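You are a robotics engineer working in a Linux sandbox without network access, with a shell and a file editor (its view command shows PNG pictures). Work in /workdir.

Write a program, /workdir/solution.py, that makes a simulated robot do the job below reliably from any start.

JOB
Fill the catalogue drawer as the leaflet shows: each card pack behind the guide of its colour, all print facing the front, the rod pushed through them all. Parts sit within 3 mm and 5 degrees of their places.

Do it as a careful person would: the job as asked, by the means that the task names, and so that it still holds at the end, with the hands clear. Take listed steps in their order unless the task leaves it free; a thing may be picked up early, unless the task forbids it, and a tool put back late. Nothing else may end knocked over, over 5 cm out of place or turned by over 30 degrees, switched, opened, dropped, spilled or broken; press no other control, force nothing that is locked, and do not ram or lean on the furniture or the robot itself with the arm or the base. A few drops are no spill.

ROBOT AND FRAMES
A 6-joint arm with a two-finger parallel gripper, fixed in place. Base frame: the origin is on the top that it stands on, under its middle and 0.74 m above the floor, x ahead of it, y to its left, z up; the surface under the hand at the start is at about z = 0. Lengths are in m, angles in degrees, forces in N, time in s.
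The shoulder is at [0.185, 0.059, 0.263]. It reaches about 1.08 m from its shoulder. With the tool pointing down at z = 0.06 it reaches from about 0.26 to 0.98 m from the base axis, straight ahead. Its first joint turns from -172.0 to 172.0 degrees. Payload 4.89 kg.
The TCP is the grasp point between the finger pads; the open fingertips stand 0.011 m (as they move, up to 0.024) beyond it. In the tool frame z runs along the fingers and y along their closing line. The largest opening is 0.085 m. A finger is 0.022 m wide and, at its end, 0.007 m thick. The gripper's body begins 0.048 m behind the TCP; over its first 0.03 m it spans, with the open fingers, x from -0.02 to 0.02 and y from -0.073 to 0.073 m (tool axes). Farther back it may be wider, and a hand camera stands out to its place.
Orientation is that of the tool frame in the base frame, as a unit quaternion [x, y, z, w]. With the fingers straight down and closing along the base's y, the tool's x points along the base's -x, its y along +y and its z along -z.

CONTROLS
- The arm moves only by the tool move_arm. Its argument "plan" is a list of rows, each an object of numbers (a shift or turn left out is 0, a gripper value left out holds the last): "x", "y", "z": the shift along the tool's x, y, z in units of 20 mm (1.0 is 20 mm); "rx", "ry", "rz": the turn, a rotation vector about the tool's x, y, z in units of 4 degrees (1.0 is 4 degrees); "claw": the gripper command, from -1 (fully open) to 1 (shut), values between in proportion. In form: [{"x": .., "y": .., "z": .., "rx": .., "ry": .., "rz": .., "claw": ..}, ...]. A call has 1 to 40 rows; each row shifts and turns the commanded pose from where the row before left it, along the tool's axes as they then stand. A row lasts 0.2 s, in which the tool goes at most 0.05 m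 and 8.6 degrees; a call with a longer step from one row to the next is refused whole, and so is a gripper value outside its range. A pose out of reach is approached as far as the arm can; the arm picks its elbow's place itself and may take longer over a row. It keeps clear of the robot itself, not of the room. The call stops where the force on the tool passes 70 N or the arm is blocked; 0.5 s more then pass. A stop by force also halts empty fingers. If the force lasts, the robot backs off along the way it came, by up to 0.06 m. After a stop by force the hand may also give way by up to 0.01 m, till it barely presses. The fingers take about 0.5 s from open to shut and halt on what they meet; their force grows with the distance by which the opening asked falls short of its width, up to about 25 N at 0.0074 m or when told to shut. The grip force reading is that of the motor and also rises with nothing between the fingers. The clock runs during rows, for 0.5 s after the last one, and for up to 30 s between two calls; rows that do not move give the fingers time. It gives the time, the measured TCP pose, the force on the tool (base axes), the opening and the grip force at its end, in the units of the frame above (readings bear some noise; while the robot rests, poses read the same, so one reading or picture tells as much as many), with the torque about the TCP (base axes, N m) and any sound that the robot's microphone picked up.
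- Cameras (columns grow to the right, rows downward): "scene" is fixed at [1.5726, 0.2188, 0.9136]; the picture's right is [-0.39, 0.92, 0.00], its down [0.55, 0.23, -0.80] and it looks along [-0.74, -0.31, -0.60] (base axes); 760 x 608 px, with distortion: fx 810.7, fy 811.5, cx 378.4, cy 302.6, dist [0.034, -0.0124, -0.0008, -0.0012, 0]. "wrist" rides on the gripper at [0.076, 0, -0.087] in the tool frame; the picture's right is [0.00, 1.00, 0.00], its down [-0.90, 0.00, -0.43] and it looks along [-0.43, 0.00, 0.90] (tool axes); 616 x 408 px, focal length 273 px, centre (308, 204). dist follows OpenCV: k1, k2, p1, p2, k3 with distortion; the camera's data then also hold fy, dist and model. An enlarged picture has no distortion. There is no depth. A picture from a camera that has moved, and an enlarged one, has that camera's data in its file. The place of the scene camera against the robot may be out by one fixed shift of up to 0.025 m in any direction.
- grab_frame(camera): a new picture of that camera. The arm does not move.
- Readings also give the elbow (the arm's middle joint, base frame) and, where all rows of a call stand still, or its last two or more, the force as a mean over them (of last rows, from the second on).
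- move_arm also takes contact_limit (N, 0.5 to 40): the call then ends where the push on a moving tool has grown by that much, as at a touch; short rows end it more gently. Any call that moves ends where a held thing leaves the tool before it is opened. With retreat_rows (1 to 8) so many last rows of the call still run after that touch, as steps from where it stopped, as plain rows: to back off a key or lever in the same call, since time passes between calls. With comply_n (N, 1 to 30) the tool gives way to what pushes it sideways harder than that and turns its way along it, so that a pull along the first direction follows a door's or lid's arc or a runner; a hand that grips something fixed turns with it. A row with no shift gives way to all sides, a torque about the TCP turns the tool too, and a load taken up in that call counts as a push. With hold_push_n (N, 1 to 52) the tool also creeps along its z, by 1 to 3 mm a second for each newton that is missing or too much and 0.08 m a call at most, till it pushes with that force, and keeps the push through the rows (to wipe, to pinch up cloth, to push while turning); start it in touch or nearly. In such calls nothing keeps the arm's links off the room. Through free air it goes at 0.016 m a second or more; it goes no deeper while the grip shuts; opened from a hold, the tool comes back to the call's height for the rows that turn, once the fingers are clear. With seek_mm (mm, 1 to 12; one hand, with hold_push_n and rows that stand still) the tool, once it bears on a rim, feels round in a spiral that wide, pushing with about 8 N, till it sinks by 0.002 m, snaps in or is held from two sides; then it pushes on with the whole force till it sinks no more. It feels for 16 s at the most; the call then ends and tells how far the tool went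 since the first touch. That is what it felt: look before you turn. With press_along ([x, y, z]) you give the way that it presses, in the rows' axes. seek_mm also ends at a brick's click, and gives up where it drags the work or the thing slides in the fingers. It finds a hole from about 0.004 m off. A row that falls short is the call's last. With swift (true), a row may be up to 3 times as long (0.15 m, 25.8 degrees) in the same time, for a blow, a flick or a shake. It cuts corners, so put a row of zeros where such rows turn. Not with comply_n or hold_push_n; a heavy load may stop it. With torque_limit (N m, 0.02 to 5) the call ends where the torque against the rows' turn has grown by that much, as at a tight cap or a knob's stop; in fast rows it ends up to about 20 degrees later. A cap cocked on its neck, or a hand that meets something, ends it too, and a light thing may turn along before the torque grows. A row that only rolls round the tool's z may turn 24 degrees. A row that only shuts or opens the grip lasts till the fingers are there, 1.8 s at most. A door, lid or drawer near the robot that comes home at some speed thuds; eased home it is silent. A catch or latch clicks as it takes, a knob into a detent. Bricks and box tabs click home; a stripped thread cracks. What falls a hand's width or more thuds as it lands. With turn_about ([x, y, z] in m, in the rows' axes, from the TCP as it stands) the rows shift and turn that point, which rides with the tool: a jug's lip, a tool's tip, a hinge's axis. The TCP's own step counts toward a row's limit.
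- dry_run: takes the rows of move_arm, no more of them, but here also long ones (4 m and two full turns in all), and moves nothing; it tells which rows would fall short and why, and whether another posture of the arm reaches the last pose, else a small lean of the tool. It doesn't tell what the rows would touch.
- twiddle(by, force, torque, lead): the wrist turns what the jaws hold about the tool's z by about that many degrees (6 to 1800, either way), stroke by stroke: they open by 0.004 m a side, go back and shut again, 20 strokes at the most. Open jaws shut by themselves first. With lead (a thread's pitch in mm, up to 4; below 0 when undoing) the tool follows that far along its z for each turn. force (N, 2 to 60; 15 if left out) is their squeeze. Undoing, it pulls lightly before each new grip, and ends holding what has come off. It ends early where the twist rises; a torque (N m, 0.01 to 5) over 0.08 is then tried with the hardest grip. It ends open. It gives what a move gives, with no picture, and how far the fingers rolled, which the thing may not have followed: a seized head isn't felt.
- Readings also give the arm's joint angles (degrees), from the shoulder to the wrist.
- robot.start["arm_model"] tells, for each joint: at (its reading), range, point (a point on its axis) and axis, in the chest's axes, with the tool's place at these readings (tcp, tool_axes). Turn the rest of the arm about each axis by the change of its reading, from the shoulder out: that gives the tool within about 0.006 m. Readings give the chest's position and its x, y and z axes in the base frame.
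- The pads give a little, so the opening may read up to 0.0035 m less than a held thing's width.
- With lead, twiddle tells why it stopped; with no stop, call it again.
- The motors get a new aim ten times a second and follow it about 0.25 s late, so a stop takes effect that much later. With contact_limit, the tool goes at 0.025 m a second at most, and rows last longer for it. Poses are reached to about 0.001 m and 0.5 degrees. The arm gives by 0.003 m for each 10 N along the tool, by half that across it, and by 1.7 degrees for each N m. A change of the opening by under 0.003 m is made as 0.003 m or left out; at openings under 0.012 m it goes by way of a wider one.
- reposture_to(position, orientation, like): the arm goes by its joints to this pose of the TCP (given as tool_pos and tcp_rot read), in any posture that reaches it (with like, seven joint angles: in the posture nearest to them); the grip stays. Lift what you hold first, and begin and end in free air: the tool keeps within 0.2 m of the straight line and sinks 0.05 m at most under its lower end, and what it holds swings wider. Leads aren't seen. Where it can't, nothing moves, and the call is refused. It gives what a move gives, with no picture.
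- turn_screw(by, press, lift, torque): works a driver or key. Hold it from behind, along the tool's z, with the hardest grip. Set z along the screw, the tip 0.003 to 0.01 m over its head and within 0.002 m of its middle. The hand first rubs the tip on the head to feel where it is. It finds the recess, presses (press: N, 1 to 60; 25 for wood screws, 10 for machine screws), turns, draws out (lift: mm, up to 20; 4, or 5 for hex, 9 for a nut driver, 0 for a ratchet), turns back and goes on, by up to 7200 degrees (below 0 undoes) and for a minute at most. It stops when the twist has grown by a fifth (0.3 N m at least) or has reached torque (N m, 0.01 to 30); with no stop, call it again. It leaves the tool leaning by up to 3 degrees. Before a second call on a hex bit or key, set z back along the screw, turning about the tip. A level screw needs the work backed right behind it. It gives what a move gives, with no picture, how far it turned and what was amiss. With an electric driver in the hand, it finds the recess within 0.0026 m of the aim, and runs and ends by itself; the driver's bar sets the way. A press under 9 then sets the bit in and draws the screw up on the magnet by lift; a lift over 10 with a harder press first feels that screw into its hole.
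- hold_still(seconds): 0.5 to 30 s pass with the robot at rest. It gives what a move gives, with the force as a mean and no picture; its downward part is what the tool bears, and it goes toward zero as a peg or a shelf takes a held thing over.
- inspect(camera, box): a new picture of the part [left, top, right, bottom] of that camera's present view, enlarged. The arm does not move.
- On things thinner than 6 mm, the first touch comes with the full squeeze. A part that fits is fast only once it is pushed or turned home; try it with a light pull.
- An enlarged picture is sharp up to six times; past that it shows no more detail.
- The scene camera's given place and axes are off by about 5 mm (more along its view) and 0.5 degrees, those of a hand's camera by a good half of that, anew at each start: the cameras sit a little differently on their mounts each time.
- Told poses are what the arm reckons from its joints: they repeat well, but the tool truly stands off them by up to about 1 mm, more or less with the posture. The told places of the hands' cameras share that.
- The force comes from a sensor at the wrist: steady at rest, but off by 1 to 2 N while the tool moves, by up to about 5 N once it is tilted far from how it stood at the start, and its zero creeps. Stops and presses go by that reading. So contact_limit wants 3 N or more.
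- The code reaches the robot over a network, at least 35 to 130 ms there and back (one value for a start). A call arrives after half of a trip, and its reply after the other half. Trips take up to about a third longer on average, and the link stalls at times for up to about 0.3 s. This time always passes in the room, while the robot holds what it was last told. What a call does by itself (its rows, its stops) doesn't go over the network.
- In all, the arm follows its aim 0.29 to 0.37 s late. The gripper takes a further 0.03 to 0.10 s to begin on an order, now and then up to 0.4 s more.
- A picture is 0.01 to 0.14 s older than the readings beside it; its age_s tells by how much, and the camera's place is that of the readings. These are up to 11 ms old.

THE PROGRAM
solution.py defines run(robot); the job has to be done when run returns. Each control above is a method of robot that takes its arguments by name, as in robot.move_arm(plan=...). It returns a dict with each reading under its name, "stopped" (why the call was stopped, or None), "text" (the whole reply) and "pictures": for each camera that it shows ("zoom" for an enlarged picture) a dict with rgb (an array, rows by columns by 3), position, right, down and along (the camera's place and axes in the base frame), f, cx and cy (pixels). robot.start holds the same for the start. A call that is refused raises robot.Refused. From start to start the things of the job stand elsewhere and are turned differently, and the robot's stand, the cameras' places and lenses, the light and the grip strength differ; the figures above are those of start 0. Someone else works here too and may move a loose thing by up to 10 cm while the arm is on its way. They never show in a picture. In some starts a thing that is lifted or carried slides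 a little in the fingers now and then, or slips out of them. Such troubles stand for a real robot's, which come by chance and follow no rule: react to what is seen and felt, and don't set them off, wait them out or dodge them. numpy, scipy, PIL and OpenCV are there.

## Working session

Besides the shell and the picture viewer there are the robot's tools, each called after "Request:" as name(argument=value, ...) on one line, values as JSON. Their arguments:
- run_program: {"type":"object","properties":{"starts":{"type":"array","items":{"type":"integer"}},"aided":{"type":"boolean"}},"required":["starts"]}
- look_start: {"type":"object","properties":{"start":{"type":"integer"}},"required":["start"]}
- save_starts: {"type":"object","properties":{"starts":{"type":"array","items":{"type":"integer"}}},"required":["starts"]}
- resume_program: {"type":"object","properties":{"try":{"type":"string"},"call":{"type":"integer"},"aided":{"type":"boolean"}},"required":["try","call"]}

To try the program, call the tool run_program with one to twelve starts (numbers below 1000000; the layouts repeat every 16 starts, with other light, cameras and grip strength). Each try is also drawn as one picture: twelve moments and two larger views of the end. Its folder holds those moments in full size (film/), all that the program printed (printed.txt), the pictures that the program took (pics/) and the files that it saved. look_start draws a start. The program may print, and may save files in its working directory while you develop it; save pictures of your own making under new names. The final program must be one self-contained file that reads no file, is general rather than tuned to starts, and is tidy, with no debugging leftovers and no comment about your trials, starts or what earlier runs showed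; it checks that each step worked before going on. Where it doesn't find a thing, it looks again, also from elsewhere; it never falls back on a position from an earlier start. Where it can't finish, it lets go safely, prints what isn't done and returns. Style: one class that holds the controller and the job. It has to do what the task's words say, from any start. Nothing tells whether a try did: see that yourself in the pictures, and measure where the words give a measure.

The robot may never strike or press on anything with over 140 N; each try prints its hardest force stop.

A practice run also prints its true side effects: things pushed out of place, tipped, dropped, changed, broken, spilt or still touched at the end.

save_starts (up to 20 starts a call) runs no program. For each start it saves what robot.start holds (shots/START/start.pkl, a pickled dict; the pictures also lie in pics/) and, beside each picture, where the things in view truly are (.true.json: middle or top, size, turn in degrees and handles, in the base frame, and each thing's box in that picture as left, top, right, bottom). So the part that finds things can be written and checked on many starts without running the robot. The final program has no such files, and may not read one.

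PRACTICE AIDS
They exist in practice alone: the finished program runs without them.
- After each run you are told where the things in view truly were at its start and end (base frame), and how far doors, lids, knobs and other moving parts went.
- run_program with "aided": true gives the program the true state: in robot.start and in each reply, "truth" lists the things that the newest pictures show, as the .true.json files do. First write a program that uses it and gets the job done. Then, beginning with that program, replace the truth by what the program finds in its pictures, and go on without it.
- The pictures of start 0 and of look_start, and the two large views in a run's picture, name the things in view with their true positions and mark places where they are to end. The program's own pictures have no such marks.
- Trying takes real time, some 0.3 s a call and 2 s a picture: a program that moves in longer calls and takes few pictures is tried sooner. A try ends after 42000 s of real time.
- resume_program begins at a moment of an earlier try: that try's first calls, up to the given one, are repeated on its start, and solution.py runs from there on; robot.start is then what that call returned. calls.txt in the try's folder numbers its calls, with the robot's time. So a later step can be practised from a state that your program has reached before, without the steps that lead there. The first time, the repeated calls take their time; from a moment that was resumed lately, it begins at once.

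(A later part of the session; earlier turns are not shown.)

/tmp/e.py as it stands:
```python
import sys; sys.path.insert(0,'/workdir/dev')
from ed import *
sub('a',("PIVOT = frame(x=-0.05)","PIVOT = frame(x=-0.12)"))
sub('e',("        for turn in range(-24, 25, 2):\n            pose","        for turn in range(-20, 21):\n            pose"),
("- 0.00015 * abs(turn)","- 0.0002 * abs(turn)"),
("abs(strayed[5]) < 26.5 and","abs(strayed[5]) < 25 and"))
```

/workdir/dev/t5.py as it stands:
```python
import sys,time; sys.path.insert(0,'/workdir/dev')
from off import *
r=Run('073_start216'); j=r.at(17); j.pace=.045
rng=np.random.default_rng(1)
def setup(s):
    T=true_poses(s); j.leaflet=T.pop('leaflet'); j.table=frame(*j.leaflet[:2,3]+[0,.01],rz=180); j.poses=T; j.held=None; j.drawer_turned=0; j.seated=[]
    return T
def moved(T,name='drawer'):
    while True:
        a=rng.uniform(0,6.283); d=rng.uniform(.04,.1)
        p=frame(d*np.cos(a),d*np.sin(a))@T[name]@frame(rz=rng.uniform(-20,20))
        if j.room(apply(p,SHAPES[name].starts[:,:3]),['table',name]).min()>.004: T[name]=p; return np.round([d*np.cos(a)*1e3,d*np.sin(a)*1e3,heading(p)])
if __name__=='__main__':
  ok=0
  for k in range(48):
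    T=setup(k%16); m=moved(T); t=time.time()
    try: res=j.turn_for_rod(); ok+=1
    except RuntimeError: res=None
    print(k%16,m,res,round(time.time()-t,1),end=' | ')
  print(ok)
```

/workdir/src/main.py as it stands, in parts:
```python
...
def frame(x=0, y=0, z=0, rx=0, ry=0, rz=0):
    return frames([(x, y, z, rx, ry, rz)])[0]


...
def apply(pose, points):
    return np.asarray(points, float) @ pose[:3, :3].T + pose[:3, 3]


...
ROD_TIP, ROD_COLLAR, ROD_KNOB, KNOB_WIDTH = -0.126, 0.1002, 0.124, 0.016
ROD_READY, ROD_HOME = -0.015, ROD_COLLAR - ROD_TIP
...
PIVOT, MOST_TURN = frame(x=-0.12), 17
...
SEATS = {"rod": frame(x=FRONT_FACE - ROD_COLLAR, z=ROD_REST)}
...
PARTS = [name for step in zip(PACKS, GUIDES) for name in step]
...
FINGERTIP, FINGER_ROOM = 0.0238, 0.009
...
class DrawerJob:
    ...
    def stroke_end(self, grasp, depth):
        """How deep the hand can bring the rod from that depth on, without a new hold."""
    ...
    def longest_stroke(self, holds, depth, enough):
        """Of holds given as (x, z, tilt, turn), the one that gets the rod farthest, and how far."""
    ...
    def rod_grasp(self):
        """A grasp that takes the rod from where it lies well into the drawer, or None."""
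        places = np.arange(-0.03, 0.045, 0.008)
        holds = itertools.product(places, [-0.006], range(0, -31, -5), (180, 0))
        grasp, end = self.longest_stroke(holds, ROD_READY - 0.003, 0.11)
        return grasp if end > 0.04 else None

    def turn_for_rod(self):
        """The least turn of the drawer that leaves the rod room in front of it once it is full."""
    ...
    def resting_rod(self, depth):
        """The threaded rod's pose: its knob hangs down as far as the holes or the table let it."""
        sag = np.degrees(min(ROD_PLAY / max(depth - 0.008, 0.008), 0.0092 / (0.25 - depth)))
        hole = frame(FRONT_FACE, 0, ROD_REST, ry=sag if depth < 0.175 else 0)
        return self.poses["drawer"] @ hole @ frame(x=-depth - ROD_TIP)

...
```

View /tmp/o.png

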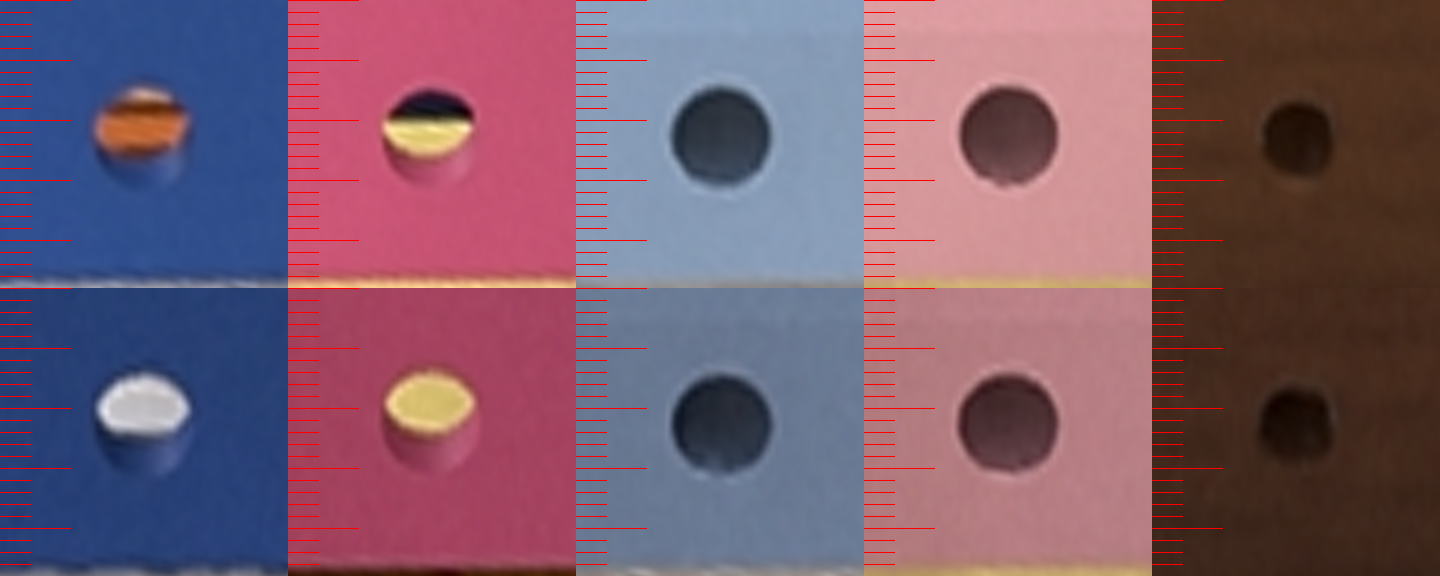

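```bash
cd /workdir/dev; cat > t14.py <<'E'
from t5 import *
import t5, multiprocessing as mp
def chain(depth):
    out=[]
    for _ in range(8):
        j.threaded=depth; j.poses['rod']=j.resting_rod(depth)
        places = [*np.arange(ROD_COLLAR - 0.018, ROD_TIP + j.threaded + 0.035, -0.012), ROD_KNOB]
        g,end=j.longest_stroke(itertools.product(places, [-0.004], range(30, -31, -10), (180, 0)),depth,ROD_HOME)
        if end<min(depth+.01,ROD_HOME): out.append('PUSH'); break
        out.append('%d>%d'%(apply(g,(0,0,FINGERTIP))[0]*1e3,end*1e3)); depth=end
        if end>ROD_HOME-.005: break
    return ' '.join(out)
def one(k):
    t5.rng=np.random.default_rng(k); T=setup(k%16)
    if k>=16: moved(T)
    try: turn=j.turn_for_rod()
    except RuntimeError: return k,'no lane'
    pose=T['drawer']@PIVOT@frame(rz=turn)@inv(PIVOT); j.poses={**T,'drawer':pose,**{n:pose@SEATS[n] for n in PARTS}}
    g=j.rod_grasp(); end=j.stroke_end(g,.012)
    return k,'%d: %s'%(end*1e3,chain(end)),'|| 22:',chain(.022)
if __name__=='__main__':
    with mp.Pool(os.cpu_count()) as p:
        for r in p.imap(one,range(56)): print(*r,flush=True)
E
python3 t14.py; grep -n "def calibrate" -A16 ../src/main.py; grep -n "def get_bearings" -A32 ../src/main.py
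```

```text
0 77: 58>156 124>222 || 22: 82>111 82>181 124>226
1 86: 82>180 124>226 || 22: 46>144 124>226
2 71: 124>153 82>180 124>222 || 22: 70>99 58>157 124>220 124>226
3 56: 124>222 || 22: 82>180 124>226
4 77: 82>180 124>226 || 22: 82>141 124>220 124>226
5 116: 124>222 || 22: 46>144 124>226
6 71: 124>153 124>222 || 22: 82>111 82>181 124>226
7 71: 124>222 || 22: 82>180 124>226
8 86: 124>222 || 22: 82>180 124>226
9 101: 124>226 || 22: 124>222
10 77: 82>180 124>226 || 22: 46>144 124>226
11 116: 124>226 || 22: 70>168 124>226
12 62: 124>226 || 22: 124>222
13 110: 124>226 || 22: 82>180 124>226
14 116: 124>222 || 22: 46>144 124>226
15 77: 70>168 124>222 || 22: 58>117 82>181 124>226
16 101: 124>222 || 22: 58>156 124>226
17 41: 82>99 124>141 58>156 82>180 PUSH || 22: 58>72 82>112 124>154 82>181 PUSH
18 77: 124>153 124>222 || 22: 82>111 82>181 124>226
19 56: 82>180 124>226 || 22: 82>180 124>226
20 62: 58>117 70>168 124>222 || 22: 58>87 124>154 82>181 124>220 124>226
21 113: 124>226 || 22: 124>219 124>226
22 56: 70>99 124>141 70>168 82>180 PUSH || 22: 70>84 124>139 58>157 82>181 PUSH
23 71: 124>222 || 22: 82>180 124>226
24 86: 124>222 || 22: 82>180 124>226
25 101: 124>226 || 22: 124>222
26 47: 82>111 70>168 124>222 || 22: 58>87 124>154 82>181 124>220 124>226
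27 41: 124>120 PUSH || 22: 124>120 PUSH
28 62: 70>168 124>226 || 22: 34>132 124>220 124>226
29 110: 124>226 || 22: 82>180 124>226
30 53: 58>117 82>180 124>222 || 22: 22>81 82>142 82>181 124>220 124>226
31 71: 124>153 124>222 || 22: 82>111 82>181 124>220 124>226
32 101: 82>180 124>226 || 22: 70>129 124>220 124>226
33 71: 124>153 82>180 124>222 || 22: 70>99 58>157 124>220 124>226
34 77: 124>226 || 22: 82>180 124>226
35 56: 82>180 124>226 || 22: 70>168 124>226
36 77: 82>180 124>226 || 22: 34>132 124>220 124>226
37 113: 124>226 || 22: 82>180 124>226
38 62: 58>117 70>168 124>222 || 22: 70>99 124>154 82>181 124>220 124>226
39 71: 82>180 124>226 || 22: 34>132 124>220 124>226
40 86: 82>180 124>226 || 22: 82>141 124>220 124>226
41 101: 124>222 || 22: 58>156 124>226
42 77: 124>222 || 22: 70>168 124>226
43 116: 124>222 || 22: 34>132 124>220 124>226
44 62: 82>180 PUSH || 22: 82>180 PUSH
45 110: 124>226 || 22: 82>180 124>226
46 116: 124>226 || 22: 70>168 124>226
47 77: 124>226 || 22: 124>222
48 71: 124>153 124>222 || 22: 82>111 82>181 124>220 124>226
49 83: 124>189 PUSH || 22: 124>186 PUSH
50 50: 82>99 124>141 124>153 PUSH || 22: 70>84 124>139 124>154 70>169 82>181 PUSH
51 56: 82>111 124>153 82>180 124>222 || 22: 70>84 124>139 82>181 124>220 PUSH
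52 77: 82>180 124>226 || 22: 46>144 124>226
53 116: 124>226 || 22: 124>226
54 71: 82>180 124>226 || 22: 58>156 124>226
55 71: 124>222 || 22: 82>180 124>226
966:    def calibrate(self, views, guesses, spread, play):
967-        """Find how a camera sits on its mount, by the drawer's edges."""
968-        camera, results = views[0].camera, []
969-        for guess in guesses:
970-            self.mounts[camera] = np.eye(4)
971-            fit = self.measure(views, "drawer", guess, spread, [play] * 3 + [0.4] * 3)
972-            results.append((*fit, self.mounts[camera]))
973-        self.poses["drawer"], match, self.mounts[camera] = max(results, key=lambda fit: fit[1])
974-        if match < GOOD_MATCH:
975-            raise RuntimeError(f"the {camera} camera doesn't show the drawer clearly")
976-
977-    def get_bearings(self):
978-        """Find the things on the table and calibrate both cameras."""
979-        overview = self.survey()
980-        self.learn_grey(overview[:-1])
981-        self.learn_grey(overview[-1:])
982-        self.spot(overview[:-1], ["drawer"])
977:    def get_bearings(self):
978-        """Find the things on the table and calibrate both cameras."""
979-        overview = self.survey()
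980-        self.learn_grey(overview[:-1])
981-        self.learn_grey(overview[-1:])
982-        self.spot(overview[:-1], ["drawer"])
983-        if "drawer" not in self.poses:
984-            raise RuntimeError("the drawer isn't to be seen")
985-        guess = self.poses["drawer"]
986-        views = [self.look_at(self.outline("drawer"), (x, y, 0.26), range(turn - 20, turn + 21, 10))
987-                 for x, y, turn in ((0.09, 0.09, 90), (-0.11, 0.09, 175), (-0.11, -0.08, 185),
988-                                    (0.06, -0.09, 255))]
989-        guesses = [*guess @ DRAWER_SHIFTS, *guess @ frame(x=-0.008, rz=180) @ DRAWER_SHIFTS]
990-        self.calibrate(views, guesses, ON_TABLE, 0.003)
991-        view = self.close_view("scene", self.outline("drawer"), 0.05)
992-        self.calibrate([view], 3 * [self.poses["drawer"]], np.zeros(6), 0.016)
993-        self.frontward = self.poses["drawer"][:3, 0]
994-        self.spot(overview, ["leaflet", "stand", "cradle", *PACKS])
995-
996-    def look_from_sides(self, pose, bounds, height, slant=0.45):
997-        """Views of a box from above both of its long sides, the nearer one first."""
998-        aside = slant * height * pose[:3, 1] * np.sign(pose[:3, 1] @ (self.aim - pose)[:3, 3])
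999-        return [self.look_at(apply(pose, corners(bounds)), offset + [0, 0, height])
1000-                for offset in (aside, -aside)]
1001-
1002-    def facing(self, views, name, pose):
1003-        """The pose or its half turn, whichever has the print toward -y."""
1004-        front, back = (np.fmax.reduce([self.ink(view, name, side) for view in views])
1005-                       for side in (pose, pose @ ABOUT))
1006-        if np.isnan(front) and np.isnan(back):
1007-            raise RuntimeError(f"neither face of the {name} is to be seen")
1008-        front, back = np.nan_to_num([front, back], nan=FAINT)
1009-        return pose if front > back else pose @ ABOUT
```

```bash
cd /workdir; wc -l src/*.py; cat src/e.py
```

```text
   842 src/a.py
   264 src/b.py
   243 src/c.py
   145 src/d.py
   300 src/e.py
  1794 src/main.py
  3588 total

    # ------------------------------------------------------------------------------ the rod

    def rod_at(self, depth):
        """The rod's pose when its tip is that far behind the drawer's front face."""
        return self.poses["drawer"] @ frame(x=FRONT_FACE - depth - ROD_TIP, z=HOLE_HEIGHT)

    def rod_depth(self):
        return FRONT_FACE - apply(inv(self.poses["drawer"]) @ self.poses["rod"], (ROD_TIP, 0, 0))[0]

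    def stroke_end(self, grasp, depth):
        """How deep the hand can bring the rod from that depth on, without a new hold."""
        depths = np.r_[np.arange(depth, ROD_HOME, 0.003), ROD_HOME]
        poses = np.array([self.rod_at(each) @ grasp for each in depths])
        gaps = self.clearance(poses, ["rod"], width_at("rod", grasp) + 0.005, bare=True)
        free = gaps > np.clip(gaps[0] - 0.0005, 0.0015 if depth > 0 else 0.004, 0.004)
        free &= apply(inv(self.poses["drawer"]), poses[:, :3, 3])[:, 0] > FRONT_FACE + 0.027
        return depths[max(np.cumprod(free).sum() - 1, 0)] if reachable(poses[0]) else depth

    def longest_stroke(self, holds, depth, enough):
        """Of holds given as (x, z, tilt, turn), the one that gets the rod farthest, and how far."""
        holds = [hold for hold in holds if self.can_take("rod", pinch(*hold))]
        if not holds:
            return None, depth
        ends = [self.stroke_end(pinch(*hold), depth) for hold in holds]
        best = np.argmax([(end if end < enough else enough + 0.01) - 0.0003 * abs(hold[2])
                          for hold, end in zip(holds, ends)])
        return pinch(*holds[best]), ends[best]

    def rod_grasp(self):
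        """A grasp that takes the rod from where it lies well into the drawer, or None."""
        places = np.arange(-0.03, 0.045, 0.008)
        holds = itertools.product(places, [-0.006], range(0, -31, -5), (180, 0))
        grasp, end = self.longest_stroke(holds, ROD_READY - 0.003, 0.11)
        return grasp if end > 0.04 else None

    def turn_for_rod(self):
        """The least turn of the drawer that leaves the rod room in front of it once it is full."""
        known, drawer, options = self.poses, self.poses["drawer"], []
        lane = np.array([(FRONT_FACE + x, 0, HOLE_HEIGHT) for x in np.arange(0.02, 0.27, 0.01)])
        sides = SHAPES["drawer"].starts[::4, :3]
        for turn in np.arange(-MOST_TURN, MOST_TURN + 1) - self.drawer_turned:
            pose = drawer @ PIVOT @ frame(rz=turn) @ inv(PIVOT)
            ahead = self.room(apply(pose, lane), ["table", "drawer", *SEATS]).min()
            beside = self.room(apply(pose, sides), ["table", "drawer", *self.seated]).min()
            if turn == 0:
                options.append((min(ahead, 0.033) + 0.003, turn, pose))
            elif beside > -0.009:
                # As a last resort, the drawer may shove a neighbour by a few millimetres.
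                shove = max(0.002 - beside, 0)
                options.append((min(ahead, 0.033) - 0.0002 * abs(turn) - 8 * shove, turn, pose))
        try:
            for _, turn, pose in sorted(options, key=lambda option: -option[0]):
                self.poses = {**known, "drawer": pose, **{key: pose @ SEATS[key] for key in PARTS}}
                if self.rod_grasp() is not None:
                    return turn
            raise RuntimeError("there is no room for the rod in front of the drawer")
        finally:
            self.poses = known

    def turn_drawer(self, turn):
        """Swing the drawer's front aside by pushing on the end of its front board."""
        side = -np.sign(turn)
        touch = frame(y=side * 0.088) @ pinch(FRONT_FACE - 0.008, FRONT_TOP - 0.018, turn=-90)
        ready = self.poses["drawer"] @ frame(y=side * 0.007) @ touch
        self.grip(0)
        self.travel(raised(ready, 0.05))
        self.check_drawer([self.close_view("scene", self.outline("drawer"))])
        arc = [self.poses["drawer"] @ PIVOT @ frame(rz=angle) @ inv(PIVOT) @ touch
               for angle in np.linspace(0, turn, 5)]
        if self.feel([(ready, 0.008)]):
            self.drawer_turned += turn
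            self.feel([(pose, 0.004) for pose in arc], 25)
            self.poses["drawer"] = level(self.aim @ inv(touch))
            self.move(self.poses["drawer"] @ frame(y=side * 0.007) @ touch)
        self.lift(0.09)

    def clear_way(self):
        for _ in range(5):
            self.locate_drawer()
            turn = self.turn_for_rod()
            if turn == 0:
                return
            self.turn_drawer(turn)
        raise RuntimeError("there is no room for the rod in front of the drawer")

    def plan_ahead(self):
        """Make room for the rod while the drawer is empty, as packs creep when it is pushed."""
        for _ in range(3):
            try:
                self.locate_guides()
                self.locate_rod()
                return self.clear_way()
            except RuntimeError as trouble:
                print(f"While making room for the rod: {trouble}.")
                self.rise(0.23)

    def return_rod(self):
        """Lay a fallen rod back into its cradle, where the fingers can reach well round it."""
        rest = max(level(self.poses["cradle"]) @ ROD_IN_CRADLE,
                   key=lambda pose: pose[:3, 0] @ self.poses["rod"][:3, 0])
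        places, depths = (0.05, 0.03, 0.005, -0.02, 0.118, -0.08), (0.006, 0.0025, 0.0005)
        for tilt, x, depth, turn in itertools.product((0, -8, -16), places, depths, (0, 180)):
            grasp = pinch(x, -depth, tilt, turn)
            if self.can_take("rod", grasp) and reachable(rest @ grasp, raised(rest @ grasp, 0.05)):
                self.carry("rod", grasp, rest)
                return self.locate_rod()
        self.drag_clear("rod")

    def take_rod(self):
        if not self.locate_rod() and self.rod_grasp() is None:
            self.return_rod()
        self.clear_way()
        self.pick("rod", self.rod_grasp(), IN_SLOT)
        heights = np.arange(0.012, 0.05, 0.002)
        gaps = self.clearance(np.array([raised(self.aim, z) for z in heights]))
        self.lift(heights[gaps.argmax()])

    def show_rod(self):
        """Hold the rod over the drawer, across the scene camera's view, and measure it there."""
        place = self.poses["drawer"][:2, 3]
        across = heading(self.lenses["scene"].told)
        options = [frame(*place, 0.14, rz=across + turn) @ inv(self.in_hand) for turn in (0, 180)]
        self.travel(max(options, key=lambda pose: (reachable(pose), -len(sweep(self.aim, pose)))))
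        self.check_hold()

    def way_to_hole(self):
        """Tool poses that bring the rod down, with its knob swung aside if need be, and in line."""
        grasp, ready, ways = inv(self.in_hand), self.rod_at(ROD_READY), []
        for swing in range(-24, 25, 2):
            beside = ready @ frame(ROD_TIP, 0, 0.005, rz=swing) @ frame(-ROD_TIP) @ grasp
            ways.append(np.r_[sweep(raised(beside, 0.11), beside, 0.005),
                              sweep(beside, ready @ grasp, 0.005)])
        return min(ways, key=lambda way: overreach(way) + 0.02 * len(way)
                   + (np.maximum(1 - self.clearance(way) / 0.02, 0) ** 3).sum())

    def start_rod(self):
        """Bring the rod's tip through the drawer's front, and on as far as one grip allows."""
        if self.held != "rod":
            self.take_rod()
        self.show_rod()
        way = self.way_to_hole()
        if not reachable(way[0]):
            self.put_back()
            raise RuntimeError("the rod has slid too far in the fingers")
        self.travel(way[0])
        try:
            if not self.follow(way, contact_limit=4):
                raise RuntimeError("the rod met something on its way down")
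            self.check_drawer([self.close_view("scene", self.outline("drawer"))])
            self.enter_hole()
        except RuntimeError:
            if self.held:
                self.threaded = 0.0
                self.follow(way[norm(way - self.aim, axis=(1, 2)).argmin()::-1])
            raise
        self.threaded = self.rod_depth()
        self.release()

    def enter_hole(self):
        """Push the rod in; if it has tipped in the fingers, feel for the hole and just start it."""
        grasp = inv(self.in_hand)
        fingers = frame(x=grasp[0, 3])
        end = self.threaded = self.stroke_end(grasp, 0.012)
        for droop in (0, 1, -1, 2, -2, 3, 4, 5, 6, 7):
            hold = fingers @ frame(ry=-droop) @ inv(fingers) @ grasp
            legs = [(self.rod_at(depth) @ hold, pace)
                    for depth, pace in ((-0.006, 0.003), (0.012, 0.0015), (end, 0.003))]
            if self.feel(legs[:2], 6):
                self.feel(legs[2:], 8)
                return
            self.move(*legs[0])
            end = min(end, 0.022)
        raise RuntimeError("the rod doesn't go into its hole")

    def resting_rod(self, depth):
        """The threaded rod's pose: its knob hangs down as far as the holes or the table let it."""
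        sag = np.degrees(min(ROD_PLAY / max(depth - 0.008, 0.008), 0.0092 / (0.25 - depth)))
        hole = frame(FRONT_FACE, 0, ROD_REST, ry=sag if depth < 0.175 else 0)
        return self.poses["drawer"] @ hole @ frame(x=-depth - ROD_TIP)

    def gauge_rod(self):
        """Measure how deep the rod is in: about where it was left or, failing that, anywhere."""
        for depths in ([self.threaded], np.linspace(0.015, ROD_HOME, 15)):
            guess = self.poses["rod"] = self.resting_rod(depths[0])
            outside = boxes_mm((1000 * (ROD_TIP + depths[0]), 130, -20, 20, 0, 9))[0]
            views = [self.look_at(apply(guess, corners(outside)), guess[:3, :3] @ (0.05, y, 0.24))
                     for y in (-0.06, 0.06)]
            self.check_drawer([self.close_view("scene", self.outline("drawer"))])
            if self.refit(views, "rod", IN_HOLE, *map(self.resting_rod, depths)):
                self.threaded = min(self.rod_depth(), ROD_HOME)
                self.poses["rod"] = self.resting_rod(self.threaded)
                return
        self.threaded = 0.0
        self.lose("rod")

    def push_knob(self):
        """Where there is no room to hold the rod, push on its end with the fingers shut."""
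        self.grip(0)
        first, last = self.poses["rod"] @ frame(x=0.005), self.resting_rod(ROD_HOME + 0.003)
        touches = [pinch(ROD_KNOB + 0.013, -0.003, tilt, turn)
                   for tilt in (10, 0, -10, -20) for turn in (180, 0)]
        for share, touch in itertools.product((1, 0.6, 0.3), touches):
            path = sweep(first @ touch, last @ touch, 0.0015)
            path = path[:int(share * len(path))]
            above = raised(path[0], 0.04)
            if reachable(above, *path) and self.clearance(path, ["rod"]).min() > 0.002:
                self.travel(above)
                if self.feel([(path[0], 0.005)]):
                    self.follow(path, contact_limit=5)
                    self.poses["rod"] = self.tool @ inv(touch)
                    self.threaded = min(self.rod_depth(), ROD_HOME)
                    self.move(self.poses["rod"] @ frame(x=0.003) @ touch)
                return self.lift(0.12)
        raise RuntimeError("there is no room to push the rod")

    def advance_rod(self):
        """Take a new hold, lift the rod level so that it doesn't drag the packs, and push it on.

        Tells whether that stroke was meant to bring it home.
        """
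        places = [*np.arange(ROD_COLLAR - 0.018, ROD_TIP + self.threaded + 0.035, -0.012), ROD_KNOB]
        holds = itertools.product(places, [-0.004], range(30, -31, -10), (180, 0))
        grasp, end = self.longest_stroke(holds, self.threaded, ROD_HOME)
        if end < min(self.threaded + 0.01, ROD_HOME):
            self.push_knob()
            return True
        self.hover("rod", grasp)
        self.close_on("rod", grasp)
        legs = [(self.threaded, 0.002), (max(self.threaded, end - 0.005), 0.003),
                (end + 0.003 * (end == ROD_HOME), 0.0007)]
        try:
            self.feel([(raised(self.rod_at(depth), -0.0005) @ grasp, pace)
                       for depth, pace in legs], 5)
        finally:
            self.poses["rod"] = self.tool @ inv(grasp)
            self.threaded = min(self.rod_depth(), ROD_HOME)
        self.release()
        return end == ROD_HOME

    def thread_rod(self):
        if "drawer" not in self.poses:
            self.locate_drawer()
        if self.threaded <= 0:
            self.start_rod()
        self.gauge_rod()
        for _ in range(8):
            last_stroke = self.advance_rod()
            self.gauge_rod()
            if last_stroke and self.threaded > ROD_HOME - 0.002:
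                self.seated.append("rod")
                return
        raise RuntimeError("the rod doesn't go all the way in")

    # ------------------------------------------------------------------------------ the job

    def persist(self, step, *arguments):
        """Do a step. After a setback, draw back and go at it again; if it recurs, grip anew."""
        setbacks = []
        while len(setbacks) < 7:
            try:
                if setbacks:
                    print(f"Trying again: {setbacks[-1]}.")
                    self.rise(0.23)
                    if self.held and setbacks[-1] in setbacks[:-1]:
                        self.put_back()
                return step(*arguments)
            except RuntimeError as trouble:
                setbacks.append(str(trouble))
        raise RuntimeError(setbacks[-1])

    def check_all(self):
        views = self.locate_drawer() + [self.close_view("scene", self.outline("drawer"))]
        self.seated = ["rod"] + [name for name in PARTS if self.sits_right(views, name)]

    def let_go(self):
        try:
            if self.held:
                self.put_back()
            self.rise(0.23)
        except (RuntimeError, self.robot.Refused) as trouble:
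            print(f"While letting go: {trouble}.")

    def run(self):
        try:
            self.persist(self.get_bearings)
            self.plan_ahead()
            for name in PARTS:
                self.persist(self.file_part, name)
            self.persist(self.thread_rod)
            self.persist(self.check_all)
        except Exception as trouble:
            print(f"Stopping: {trouble}.")
            self.let_go()
        missing = [name for name in (*PARTS, "rod") if name not in self.seated]
        print(f"Not in place: {', '.join(missing)}." if missing else "The drawer is filled.")


def run(robot):
    DrawerJob(robot).run()
```

```bash
cd /workdir; cat src/c.py src/d.py
```

```text
    # ------------------------------------------------------------------------------ handling

    def release_height(self, name, grasp):
        """How far over its seat a part is when the fingertips come down to the guide behind it."""
        if name not in PACKS[1:]:
            return 0.0
        tips = apply(grasp, [(-0.011, 0, FINGERTIP), (0.011, 0, FINGERTIP)])
        return BOARD_HEIGHT + 0.0018 - tips[:, 2].min()

    def fits_drawer(self, name, grasp):
        """Whether a part that is held like this can be set into its seat."""
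        seat = self.poses["drawer"] @ SEATS[name] @ grasp
        lowest, opening = self.release_height(name, grasp), THICKNESS[name] + 0.004
        poses = np.array([raised(seat, lowest + z) for z in (0, 0.01, 0.11)])
        return (grasp[2, 2] < -0.8 and reachable(*poses)
                and self.clearance(poses, [name], opening, bare=True).min() > 0.0008)

    def can_take(self, name, grasp):
        poses = np.array([drawn_back(self.poses[name] @ grasp, d) for d in (0, 0.01, 0.02)])
        opening = width_at(name, grasp) + FINGER_ROOM
        return reachable(*poses) and self.clearance(poses, [name], opening).min() > 0.002

    def choose_grasp(self, name):
        """A grasp that takes a part from where it is straight into its seat, or None."""
        if name in PACKS:
            places = [(20 * abs(x), x, PACK_HEIGHT - 0.012) for x in np.linspace(-0.05, 0.05, 41)]
        else:
            places = [(cost, TAB[name.split()[0]], TAB_HEIGHT - depth)
                      for cost, depth in enumerate((0.016, 0.013, 0.01))]
        options = [(cost + abs(tilt) / 15, pinch(x, z, tilt, turn))
                   for cost, x, z in places for tilt in range(-35, 36, 5) for turn in (0, 180)]
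        return next((grasp for _, grasp in sorted(options, key=lambda option: option[0])
                     if self.can_take(name, grasp) and self.fits_drawer(name, grasp)), None)

    def hover(self, name, grasp):
        self.grip(width_at(name, grasp) + FINGER_ROOM)
        self.travel(self.within_reach(drawn_back(self.poses[name] @ grasp, 0.04)))

    def close_on(self, name, grasp):
        goal, width = self.poses[name] @ grasp, width_at(name, grasp)
        if not self.feel([(drawn_back(goal, 0.02), 0.01), (goal, 0.005)]):
            self.lose(name, "is in the fingers' way")
        if by_edges(grasp) or name == "rod" and apply(grasp, (0, 0, FINGERTIP))[2] > -0.003:
            # Feel for what the part lies on; wide open fingers reach deeper as they close.
            self.grip(width + 0.003)
            self.feel([(goal @ frame(z=0.004), 0.0005)], 3)
            self.move(drawn_back(self.aim, 0.0012 * by_edges(grasp)))
            self.grip(width - 0.009)
        else:
            self.grip(0)
        if not max(width - 0.004, 0.0015) < self.opening < width + 0.002:
            self.grip(self.opening + 0.01)
            self.lose(name, "isn't between the fingers")
        self.held, self.grasp, self.taken_from = name, grasp, self.poses[name]
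        self.in_hand = inv(self.aim) @ self.taken_from

    def pick(self, name, grasp, spread):
        """Look once more from close by, then close the fingers on the thing."""
        self.hover(name, grasp)
        view = self.close_view("wrist" if self.aim[2, 2] < -0.3 else "scene", self.outline(name))
        least = 0.5 if name == "rod" else GOOD_MATCH
        if not self.confirm([view], name, spread, self.poses[name], least=least, trust=1.2):
            self.lose(name)
        self.close_on(name, grasp)

    def lift(self, height):
        start = self.aim[2, 3]
        if not (self.rise(start + min(height, 0.025), 0.008) and self.rise(start + height)):
            raise RuntimeError("the hand is held back")

    def release(self, room=0.004):
        self.held = None
        self.grip(self.opening + room)
        self.move(drawn_back(self.aim, 0.025), 0.008)
        self.rise(0.2)

    def set_down(self, place):
        goal = place @ inv(self.in_hand)
        self.travel(raised(goal, 0.05))
        self.feel([(raised(goal, 0.008), 0.005), (raised(goal, -0.002), 0.001)])
        self.release(FINGER_ROOM)

    def carry(self, name, grasp, place):
        self.hover(name, grasp)
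        self.close_on(name, grasp)
        self.lift(0.06)
        self.set_down(place)

    def free_place(self):
        """The held thing's pose, shifted down to a spot on the table that has room and reach."""
        def merit(shift):
            room = self.room(outline + shift, ["table"]).min()
            return min(room, 0.1) - overreach([frame(*shift) @ self.tool])

        outline = self.outline(self.held)
        spots = self.middle + self.random.uniform(-1, 1, (200, 2)) * [0.35, 0.2]
        shifts = np.c_[spots - outline[:, :2].mean(0), np.full(200, -outline[:, 2].min())]
        return frame(*max(shifts, key=merit)) @ self.poses[self.held]

    def put_back(self):
        """Set the held thing down where it was taken from or, failing that, on a free spot."""
        try:
            self.set_down(self.taken_from)
        except RuntimeError:
            if self.held:
                self.set_down(self.free_place())

    # --------------------------------------------------------------------- packs and guides

    def over_seat(self, height, forward=0.0, aside=0.0, turn=0.0):
        """The tool pose that puts the held part that far above, ahead of and beside its seat."""
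        seat = self.poses["drawer"] @ SEATS[self.held]
        return seat @ frame(aside, -forward, height, rz=turn) @ inv(self.in_hand)

    def off_seat(self, name):
        return between(self.poses["drawer"] @ SEATS[name], self.poses[name])

    def foot_ends(self):
        """Where both ends of the held part's lower edge are, from the middle of its seat."""
        return apply(frame(*self.off_seat(self.held)), [(-0.065, 0, 0), (0.065, 0, 0)])

    def check_drawer(self, views):
        """Make sure that the drawer is still in its place, unless the arm hides most of it."""
        pose = level(self.poses["drawer"])
        shown = sum(len(self.visible_edges(view, "drawer", pose)[0]) for view in views)
        if shown > 120 and not self.refit(views, "drawer", ON_TABLE / 2, pose):
            self.lose("drawer")

    def check_hold(self, drawer_too=True):
        """Measure how the held thing sits in the fingers, and where the drawer is."""
        part, drawer = self.outline(self.held), self.outline("drawer")
        views = [self.close_view("scene", np.r_[part, drawer]), self.close_view("wrist", part)]
        if drawer_too:
            self.check_drawer([views[0], self.close_view("wrist", drawer)])
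        guesses = [self.tool @ frame(z=0.015, rx=roll) @ frame(z=-0.015) @ self.in_hand
                   for roll in ([0] if self.held == "rod" else [0, -3, 3])]
        if not self.refit(views, self.held, IN_FINGERS, *guesses):
            raise RuntimeError(f"the {self.held} doesn't sit in the fingers as it should")
        self.in_hand = inv(self.tool) @ self.poses[self.held]

    def lower_pack(self):
        """Pass in front of the last guide's tab, then go down between the drawer's walls."""
        rim, end = RIM - FLOOR, self.release_height(self.held, inv(self.in_hand))
        self.feel([(self.over_seat(0.104, 0.003), 0.008), (self.over_seat(0.07, 0.003), 0.005),
                   (self.over_seat(rim + 0.004), 0.005), (self.over_seat(rim - 0.003), 0.002),
                   (self.over_seat(end + 0.001), 0.004)])
        if self.foot_ends()[:, 2].max() > end + 0.004:
            raise RuntimeError(f"the {self.held} met something on its way down")
        aside, behind_seat, _ = self.foot_ends().mean(0)
        if np.hypot(aside, behind_seat) > 0.0006:
            self.feel([(self.over_seat(end + 0.001, behind_seat, -aside), 0.001)])

    def enter_grooves(self, aside):
        """Ease the guide past the rim with a wiggle that dies away; tell whether it is in."""
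        rim, beats = RIM - FLOOR, np.arange(39)
        heights = np.interp(beats, [0, 30, 38], [rim + 0.0015, rim - 0.002, rim - 0.005])
        fading = np.minimum((38 - beats) / 8, 1)
        swings = np.sin(np.outer(beats, [1.1, 0.5, 0.75])) * fading[:, None]
        wiggle = swings * [0.0023, 0.001, 0.7] + [0, aside, 0]
        self.feel([(self.over_seat(rim + 0.003), 0.002)])
        self.follow([self.over_seat(z, *rest) for z, rest in zip(heights, wiggle)], contact_limit=9)
        self.check_hold(drawer_too=False)
        return self.foot_ends()[:, 2].max() < rim - 0.001

    def lower_guide(self):
        above = RIM - FLOOR + 0.006
        if not self.feel([(self.over_seat(0.09, 0.001), 0.008), (self.over_seat(above), 0.005)]):
            raise RuntimeError(f"the {self.held} met something on its way down")
        # The end that is farther from the fingers jams when it rubs, so keep off its side.
        aside = 0.012 * inv(self.in_hand)[0, 3]
        for _ in range(5):
            self.check_hold()
            if self.enter_grooves(aside):
                for more in np.sign(aside) * np.array([0, 0.0008, -0.0008]):
                    legs = (self.foot_ends()[:, 2].mean(), 0.001), (0.006, 0.003), (0.0005, 0.002)
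                    self.feel([(self.over_seat(z, 0, aside + more), pace) for z, pace in legs], 7)
                    if self.foot_ends()[:, 2].max() < 0.005:
                        return
            self.move(raised(self.aim, above - self.foot_ends()[:, 2].min()), 0.005)
        raise RuntimeError(f"the {self.held} doesn't go into its grooves")

    def in_seat(self, name, tolerance=0.003):
        seat, middle = self.poses["drawer"] @ SEATS[name], frame(*SHAPES[name].bounds.mean(0))
        off = between(seat @ middle, self.poses[name] @ middle)
        off[2] = max(off[2], 0)
        return norm(off[:3]) < tolerance and norm(off[3:]) < 5

    def sits_right(self, views, name, tolerance=0.003):
        return (self.refit(views, name, IN_SEAT, self.poses["drawer"] @ SEATS[name])
                and self.in_seat(name, tolerance))

    def locate_part(self, name):
        if name in GUIDES and name not in self.poses:
            self.locate_guides()
        if name in self.last_seen or name not in self.poses:
            self.locate_fallen(name)
        elif name in PACKS:
            self.locate_pack(name)
        else:
            self.locate_guide(name)

    def take_part(self, name):
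        for _ in range(5):
            self.last_seen[name] = self.poses[name]
            grasp = self.choose_grasp(name)
            if grasp is not None:
                self.pick(name, grasp, ON_TABLE / 2 if name in PACKS else IN_SLOT)
                return self.lift(CARRY_HEIGHT + FLOOR)
            grasps = self.possible_grasps(name)
            if grasps:
                self.lay_at_edge(name, grasps)
            else:
                self.drag_clear(name)
        raise RuntimeError(f"there is no way to grip the {name}")

    def seat_part(self, name):
        self.travel(self.over_seat(CARRY_HEIGHT))
        self.check_hold()
        if name in PACKS:
            self.lower_pack()
        else:
            self.lower_guide()
        self.release()
        # A pack has some play between its guides till the rod has centred it.
        tolerance = 0.0045 if name in PACKS else 0.003
        views = [self.close_view(camera, self.outline("drawer")) for camera in ("wrist", "scene")]
        if not (self.sits_right(views, name, tolerance)
                or self.sits_right(views + self.locate_drawer(), name, tolerance)):
            self.lose(name, "doesn't sit in its place")

    def file_part(self, name):
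        if "drawer" not in self.poses:
            self.locate_drawer()
        if self.held and not self.fits_drawer(name, self.grasp):
            self.put_back()
        if not self.held:
            self.locate_part(name)
            if not self.in_seat(name):
                self.take_part(name)
        if self.held:
            self.seat_part(name)
        self.seated.append(name)

    # ------------------------------------------------------------------------- fallen parts

    def right_way_up(self, views, name, poses):
        """For each pose, how well the guide's tab or the pack's hole shows where it would be."""
        if name in GUIDES:
            tabs = apply_all(poses, self.random.uniform(*SHAPES[name].boxes[1], (60, 3)))
            return self.coloured(views, self.colour_maps(views, name), tabs).mean(1)
        discs = [[[(r * np.cos(a), y, HOLE_HEIGHT - FLOOR + r * np.sin(a)) for a in range(12)]
                  for r in (0.002, 0.007)] for y in SHAPES[name].bounds[:, 1]]
        light = self.colours_at(views, [view.rgb.max(2) + 1 for view in views],
                                np.array([apply(pose, discs) for pose in poses]))
        hole, paper = np.moveaxis(np.percentile(light, 75, axis=-1), -1, 0)
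        slant = unit(apply_all(inv(poses), [self.eye(view)[:3, 3] for view in views]))[..., 1].T
        weights = np.maximum(slant[..., None] * [-1, 1], 0) ** 2
        return np.average(np.nan_to_num(1 - hole / paper), axis=(0, 2), weights=weights)

    def fit_fallen(self, views, name, guesses):
        """Measure a part that may lie any way round; tell whether it was there."""
        if name == "rod":
            guesses = [unrolled(guess) @ frame(x, rz=turn)
                       for guess in guesses[:3] for x in (0, -0.02, 0.02) for turn in (0, 180)]
            return self.refit(views, name, FALLEN, *guesses)
        guesses = [pose for guess in guesses for pose in half_turns(name, guess)]
        if not self.refit(views, name, FALLEN, *guesses, least=0.7):
            return False
        poses, matches = zip(*[self.measure(views, name, pose, IN_SEAT)
                               for pose in half_turns(name, self.poses[name])])
        poses = np.array(poses)
        scores = matches + self.right_way_up(views, name, poses) + 0.1 * poses[:, 2, 2]
        pose = poses[scores.argmax()]
        one_sided = name in GUIDES and TAB[name.split()[0]]
        self.poses[name] = pose if one_sided else self.facing(views, name, pose)
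        return True

    def look_round(self, place, reach, height):
        """Views from three sides and from the scene camera of what is within reach of a place."""
        points = place + reach * np.r_[np.eye(2, 3), -np.eye(2, 3)]
        views = [self.look_at(points, height * apply(frame(rz=way), (0.52, 0, 1)))
                 for way in self.random.uniform(0, 60) + np.array([0, 120, 240])]
        return views + [self.close_view("scene", points)]

    def guess_poses(self, views, name, middle, extent, cell):
        """Likely poses of a part; a pack that still stands is best told by its top."""
        guesses = self.search_fallen(views, name, middle, extent, cell)
        if name in PACKS:
            standing, score = self.search(views, name, middle, extent)
            if score > 0.55:
                guesses.insert(0, standing)
        return guesses

    def locate_fallen(self, name):
        """Search for a part where it was last seen or, if that was done, on the whole table."""
        self.grip(0.085)
        seen = self.poses.pop(name, self.last_seen.pop(name, None))
        if seen is not None:
            middle, extent = seen[:2, 3], (0.27, 0.27)
            views = self.look_round(np.r_[middle, 0.04], 0.2, 0.3)
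        else:
            views, middle, extent = self.survey(), self.middle, WORK_AREA
        places = [apply(guess, SHAPES[name].boxes[0].mean(0))
                  for guess in self.guess_poses(views, name, middle, extent, 0.008)]
        reach = SHAPES[name].bounds[1, 0] + 0.01
        while places:
            views = self.look_round(places[0], reach, 0.22)
            guesses = self.guess_poses(views, name, places[0][:2], [reach + 0.035] * 2, 0.004)
            if guesses and self.fit_fallen(views, name, guesses):
                return
            places = [place for place in places if norm(place - places[0]) > 0.08]
        raise RuntimeError(f"the {name} isn't to be seen")

    def locate_table_edge(self):
        """Measure the table's free edge, where it passes the middle of the work area."""
        along = apply(inv(self.table), [*self.middle, 0])[0]
        stretch = apply(self.table, [(along + x, TABLE_EDGE + y, 0)
                                     for x in (-0.15, 0.15) for y in (-0.06, 0.06)])
        views = [self.look_at(stretch, y * self.table[:3, 1] + [0, 0, 0.28]) for y in (0.15, 0.03)]
        pose, match = max((self.measure(views, "table", self.table @ frame(y=y), ALONG_WALL)
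                           for y in np.linspace(-0.06, 0.06, 7)), key=lambda fit: fit[1])
        if match < 0.75:
            raise RuntimeError("the table's edge isn't to be seen")
        self.table = pose

    def possible_grasps(self, name):
        """The grasps that can take a part from where it lies, the safest first."""
        pose = self.poses[name]
        ranked = sorted(spare_grasps(name), key=lambda option: option[0] + (pose @ option[1])[2, 2])
        return [grasp for _, grasp in ranked
                if (pose @ grasp)[2, 2] < -0.45 and self.can_take(name, grasp)]

    def drag_clear(self, name):
        """Press on a part that can't be gripped, and draw it to where there is room and reach."""
        def merit(shift):
            above = frame(*edges.mean(0) + shift) @ DOWN
            return sum(min(self.room(edges + share * shift, ["table", name]).min(), 0.03)
                       for share in (0.2, 0.6, 1)) - norm(self.within_reach(above) - above)

        shape, pose = SHAPES[name], self.poses[name]
        edges = apply(pose, shape.starts[:, :3])
        shift = max((distance * frame(rz=heading(pose) + way)[:3, 0]
                     for way in range(0, 360, 15) for distance in (0.055, 0.025)), key=merit)
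        points = apply(pose, self.random.uniform(*shape.boxes[0], (150, 3)))
        costs = norm(points - points.mean(0), axis=1) - self.random.uniform(1, 3.5) * points[:, 2]
        for point, tilt, turn in itertools.product(points[costs.argsort()], (0, -18, 18, -35, 35),
                                                   range(0, 360, 45)):
            touch = frame(*point, rz=heading(self.aim) + turn) @ pinch(0, 0, tilt)
            path = np.array([raised(touch, 0.05), touch, frame(*shift) @ touch])
            if reachable(*path) and self.clearance(path, ["table", name], 0).min() > 0.005:
                self.grip(0)
                self.travel(path[0])
                self.feel([(raised(touch, 0.025), 0.005), (raised(touch, -0.003), 0.001)])
                self.move(frame(*shift) @ self.aim, 0.002, hold_push_n=5,
                          press_along=(-touch[2, :3]).tolist())
                self.lift(0.06)
                break
        self.locate_fallen(name)

    def way_to_edge(self, name, grasps):
        """One of the grasps, and where it can lay the part flat, jutting over the table's edge."""
        lying, along = self.poses[name], apply(inv(self.table), [*self.middle, 0])[0]
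        try:
            for turn, x, roll in itertools.product((0, 90, -90, 180), (0, -0.06, -0.15), (0, 180)):
                pose = frame(rz=turn) @ frame(rx=90) @ frame(rz=roll)
                box = apply(pose, corners(SHAPES[name].bounds))
                shift = [along + x, TABLE_EDGE - OVERHANG, 0] - box.min(0)
                place = self.poses[name] = self.table @ frame(*shift) @ pose
                edges = apply(place, SHAPES[name].starts[:, :3])
                if self.room(edges, ["table", name]).min() < 0.02:
                    continue
                above = inv(place) @ raised(place, 0.006)
                grasp = next((each for each in grasps if self.can_take(name, above @ each)), None)
                if grasp is not None and (turn or self.choose_grasp(name) is not None):
                    return grasp, place
            raise RuntimeError(f"there is no place to lay the {name} down")
        finally:
            self.poses[name] = lying

    def lay_at_edge(self, name, grasps):
        """Move a fallen part to the table's edge, where the fingers can get at both its faces."""
        self.locate_table_edge()
        grasp, place = self.way_to_edge(name, grasps)
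        self.carry(name, grasp, place)
        views = self.look_round(apply(place, SHAPES[name].bounds.mean(0)), 0.075, 0.22)
        if not self.fit_fallen(views, name, [place]):
            self.lose(name)
```

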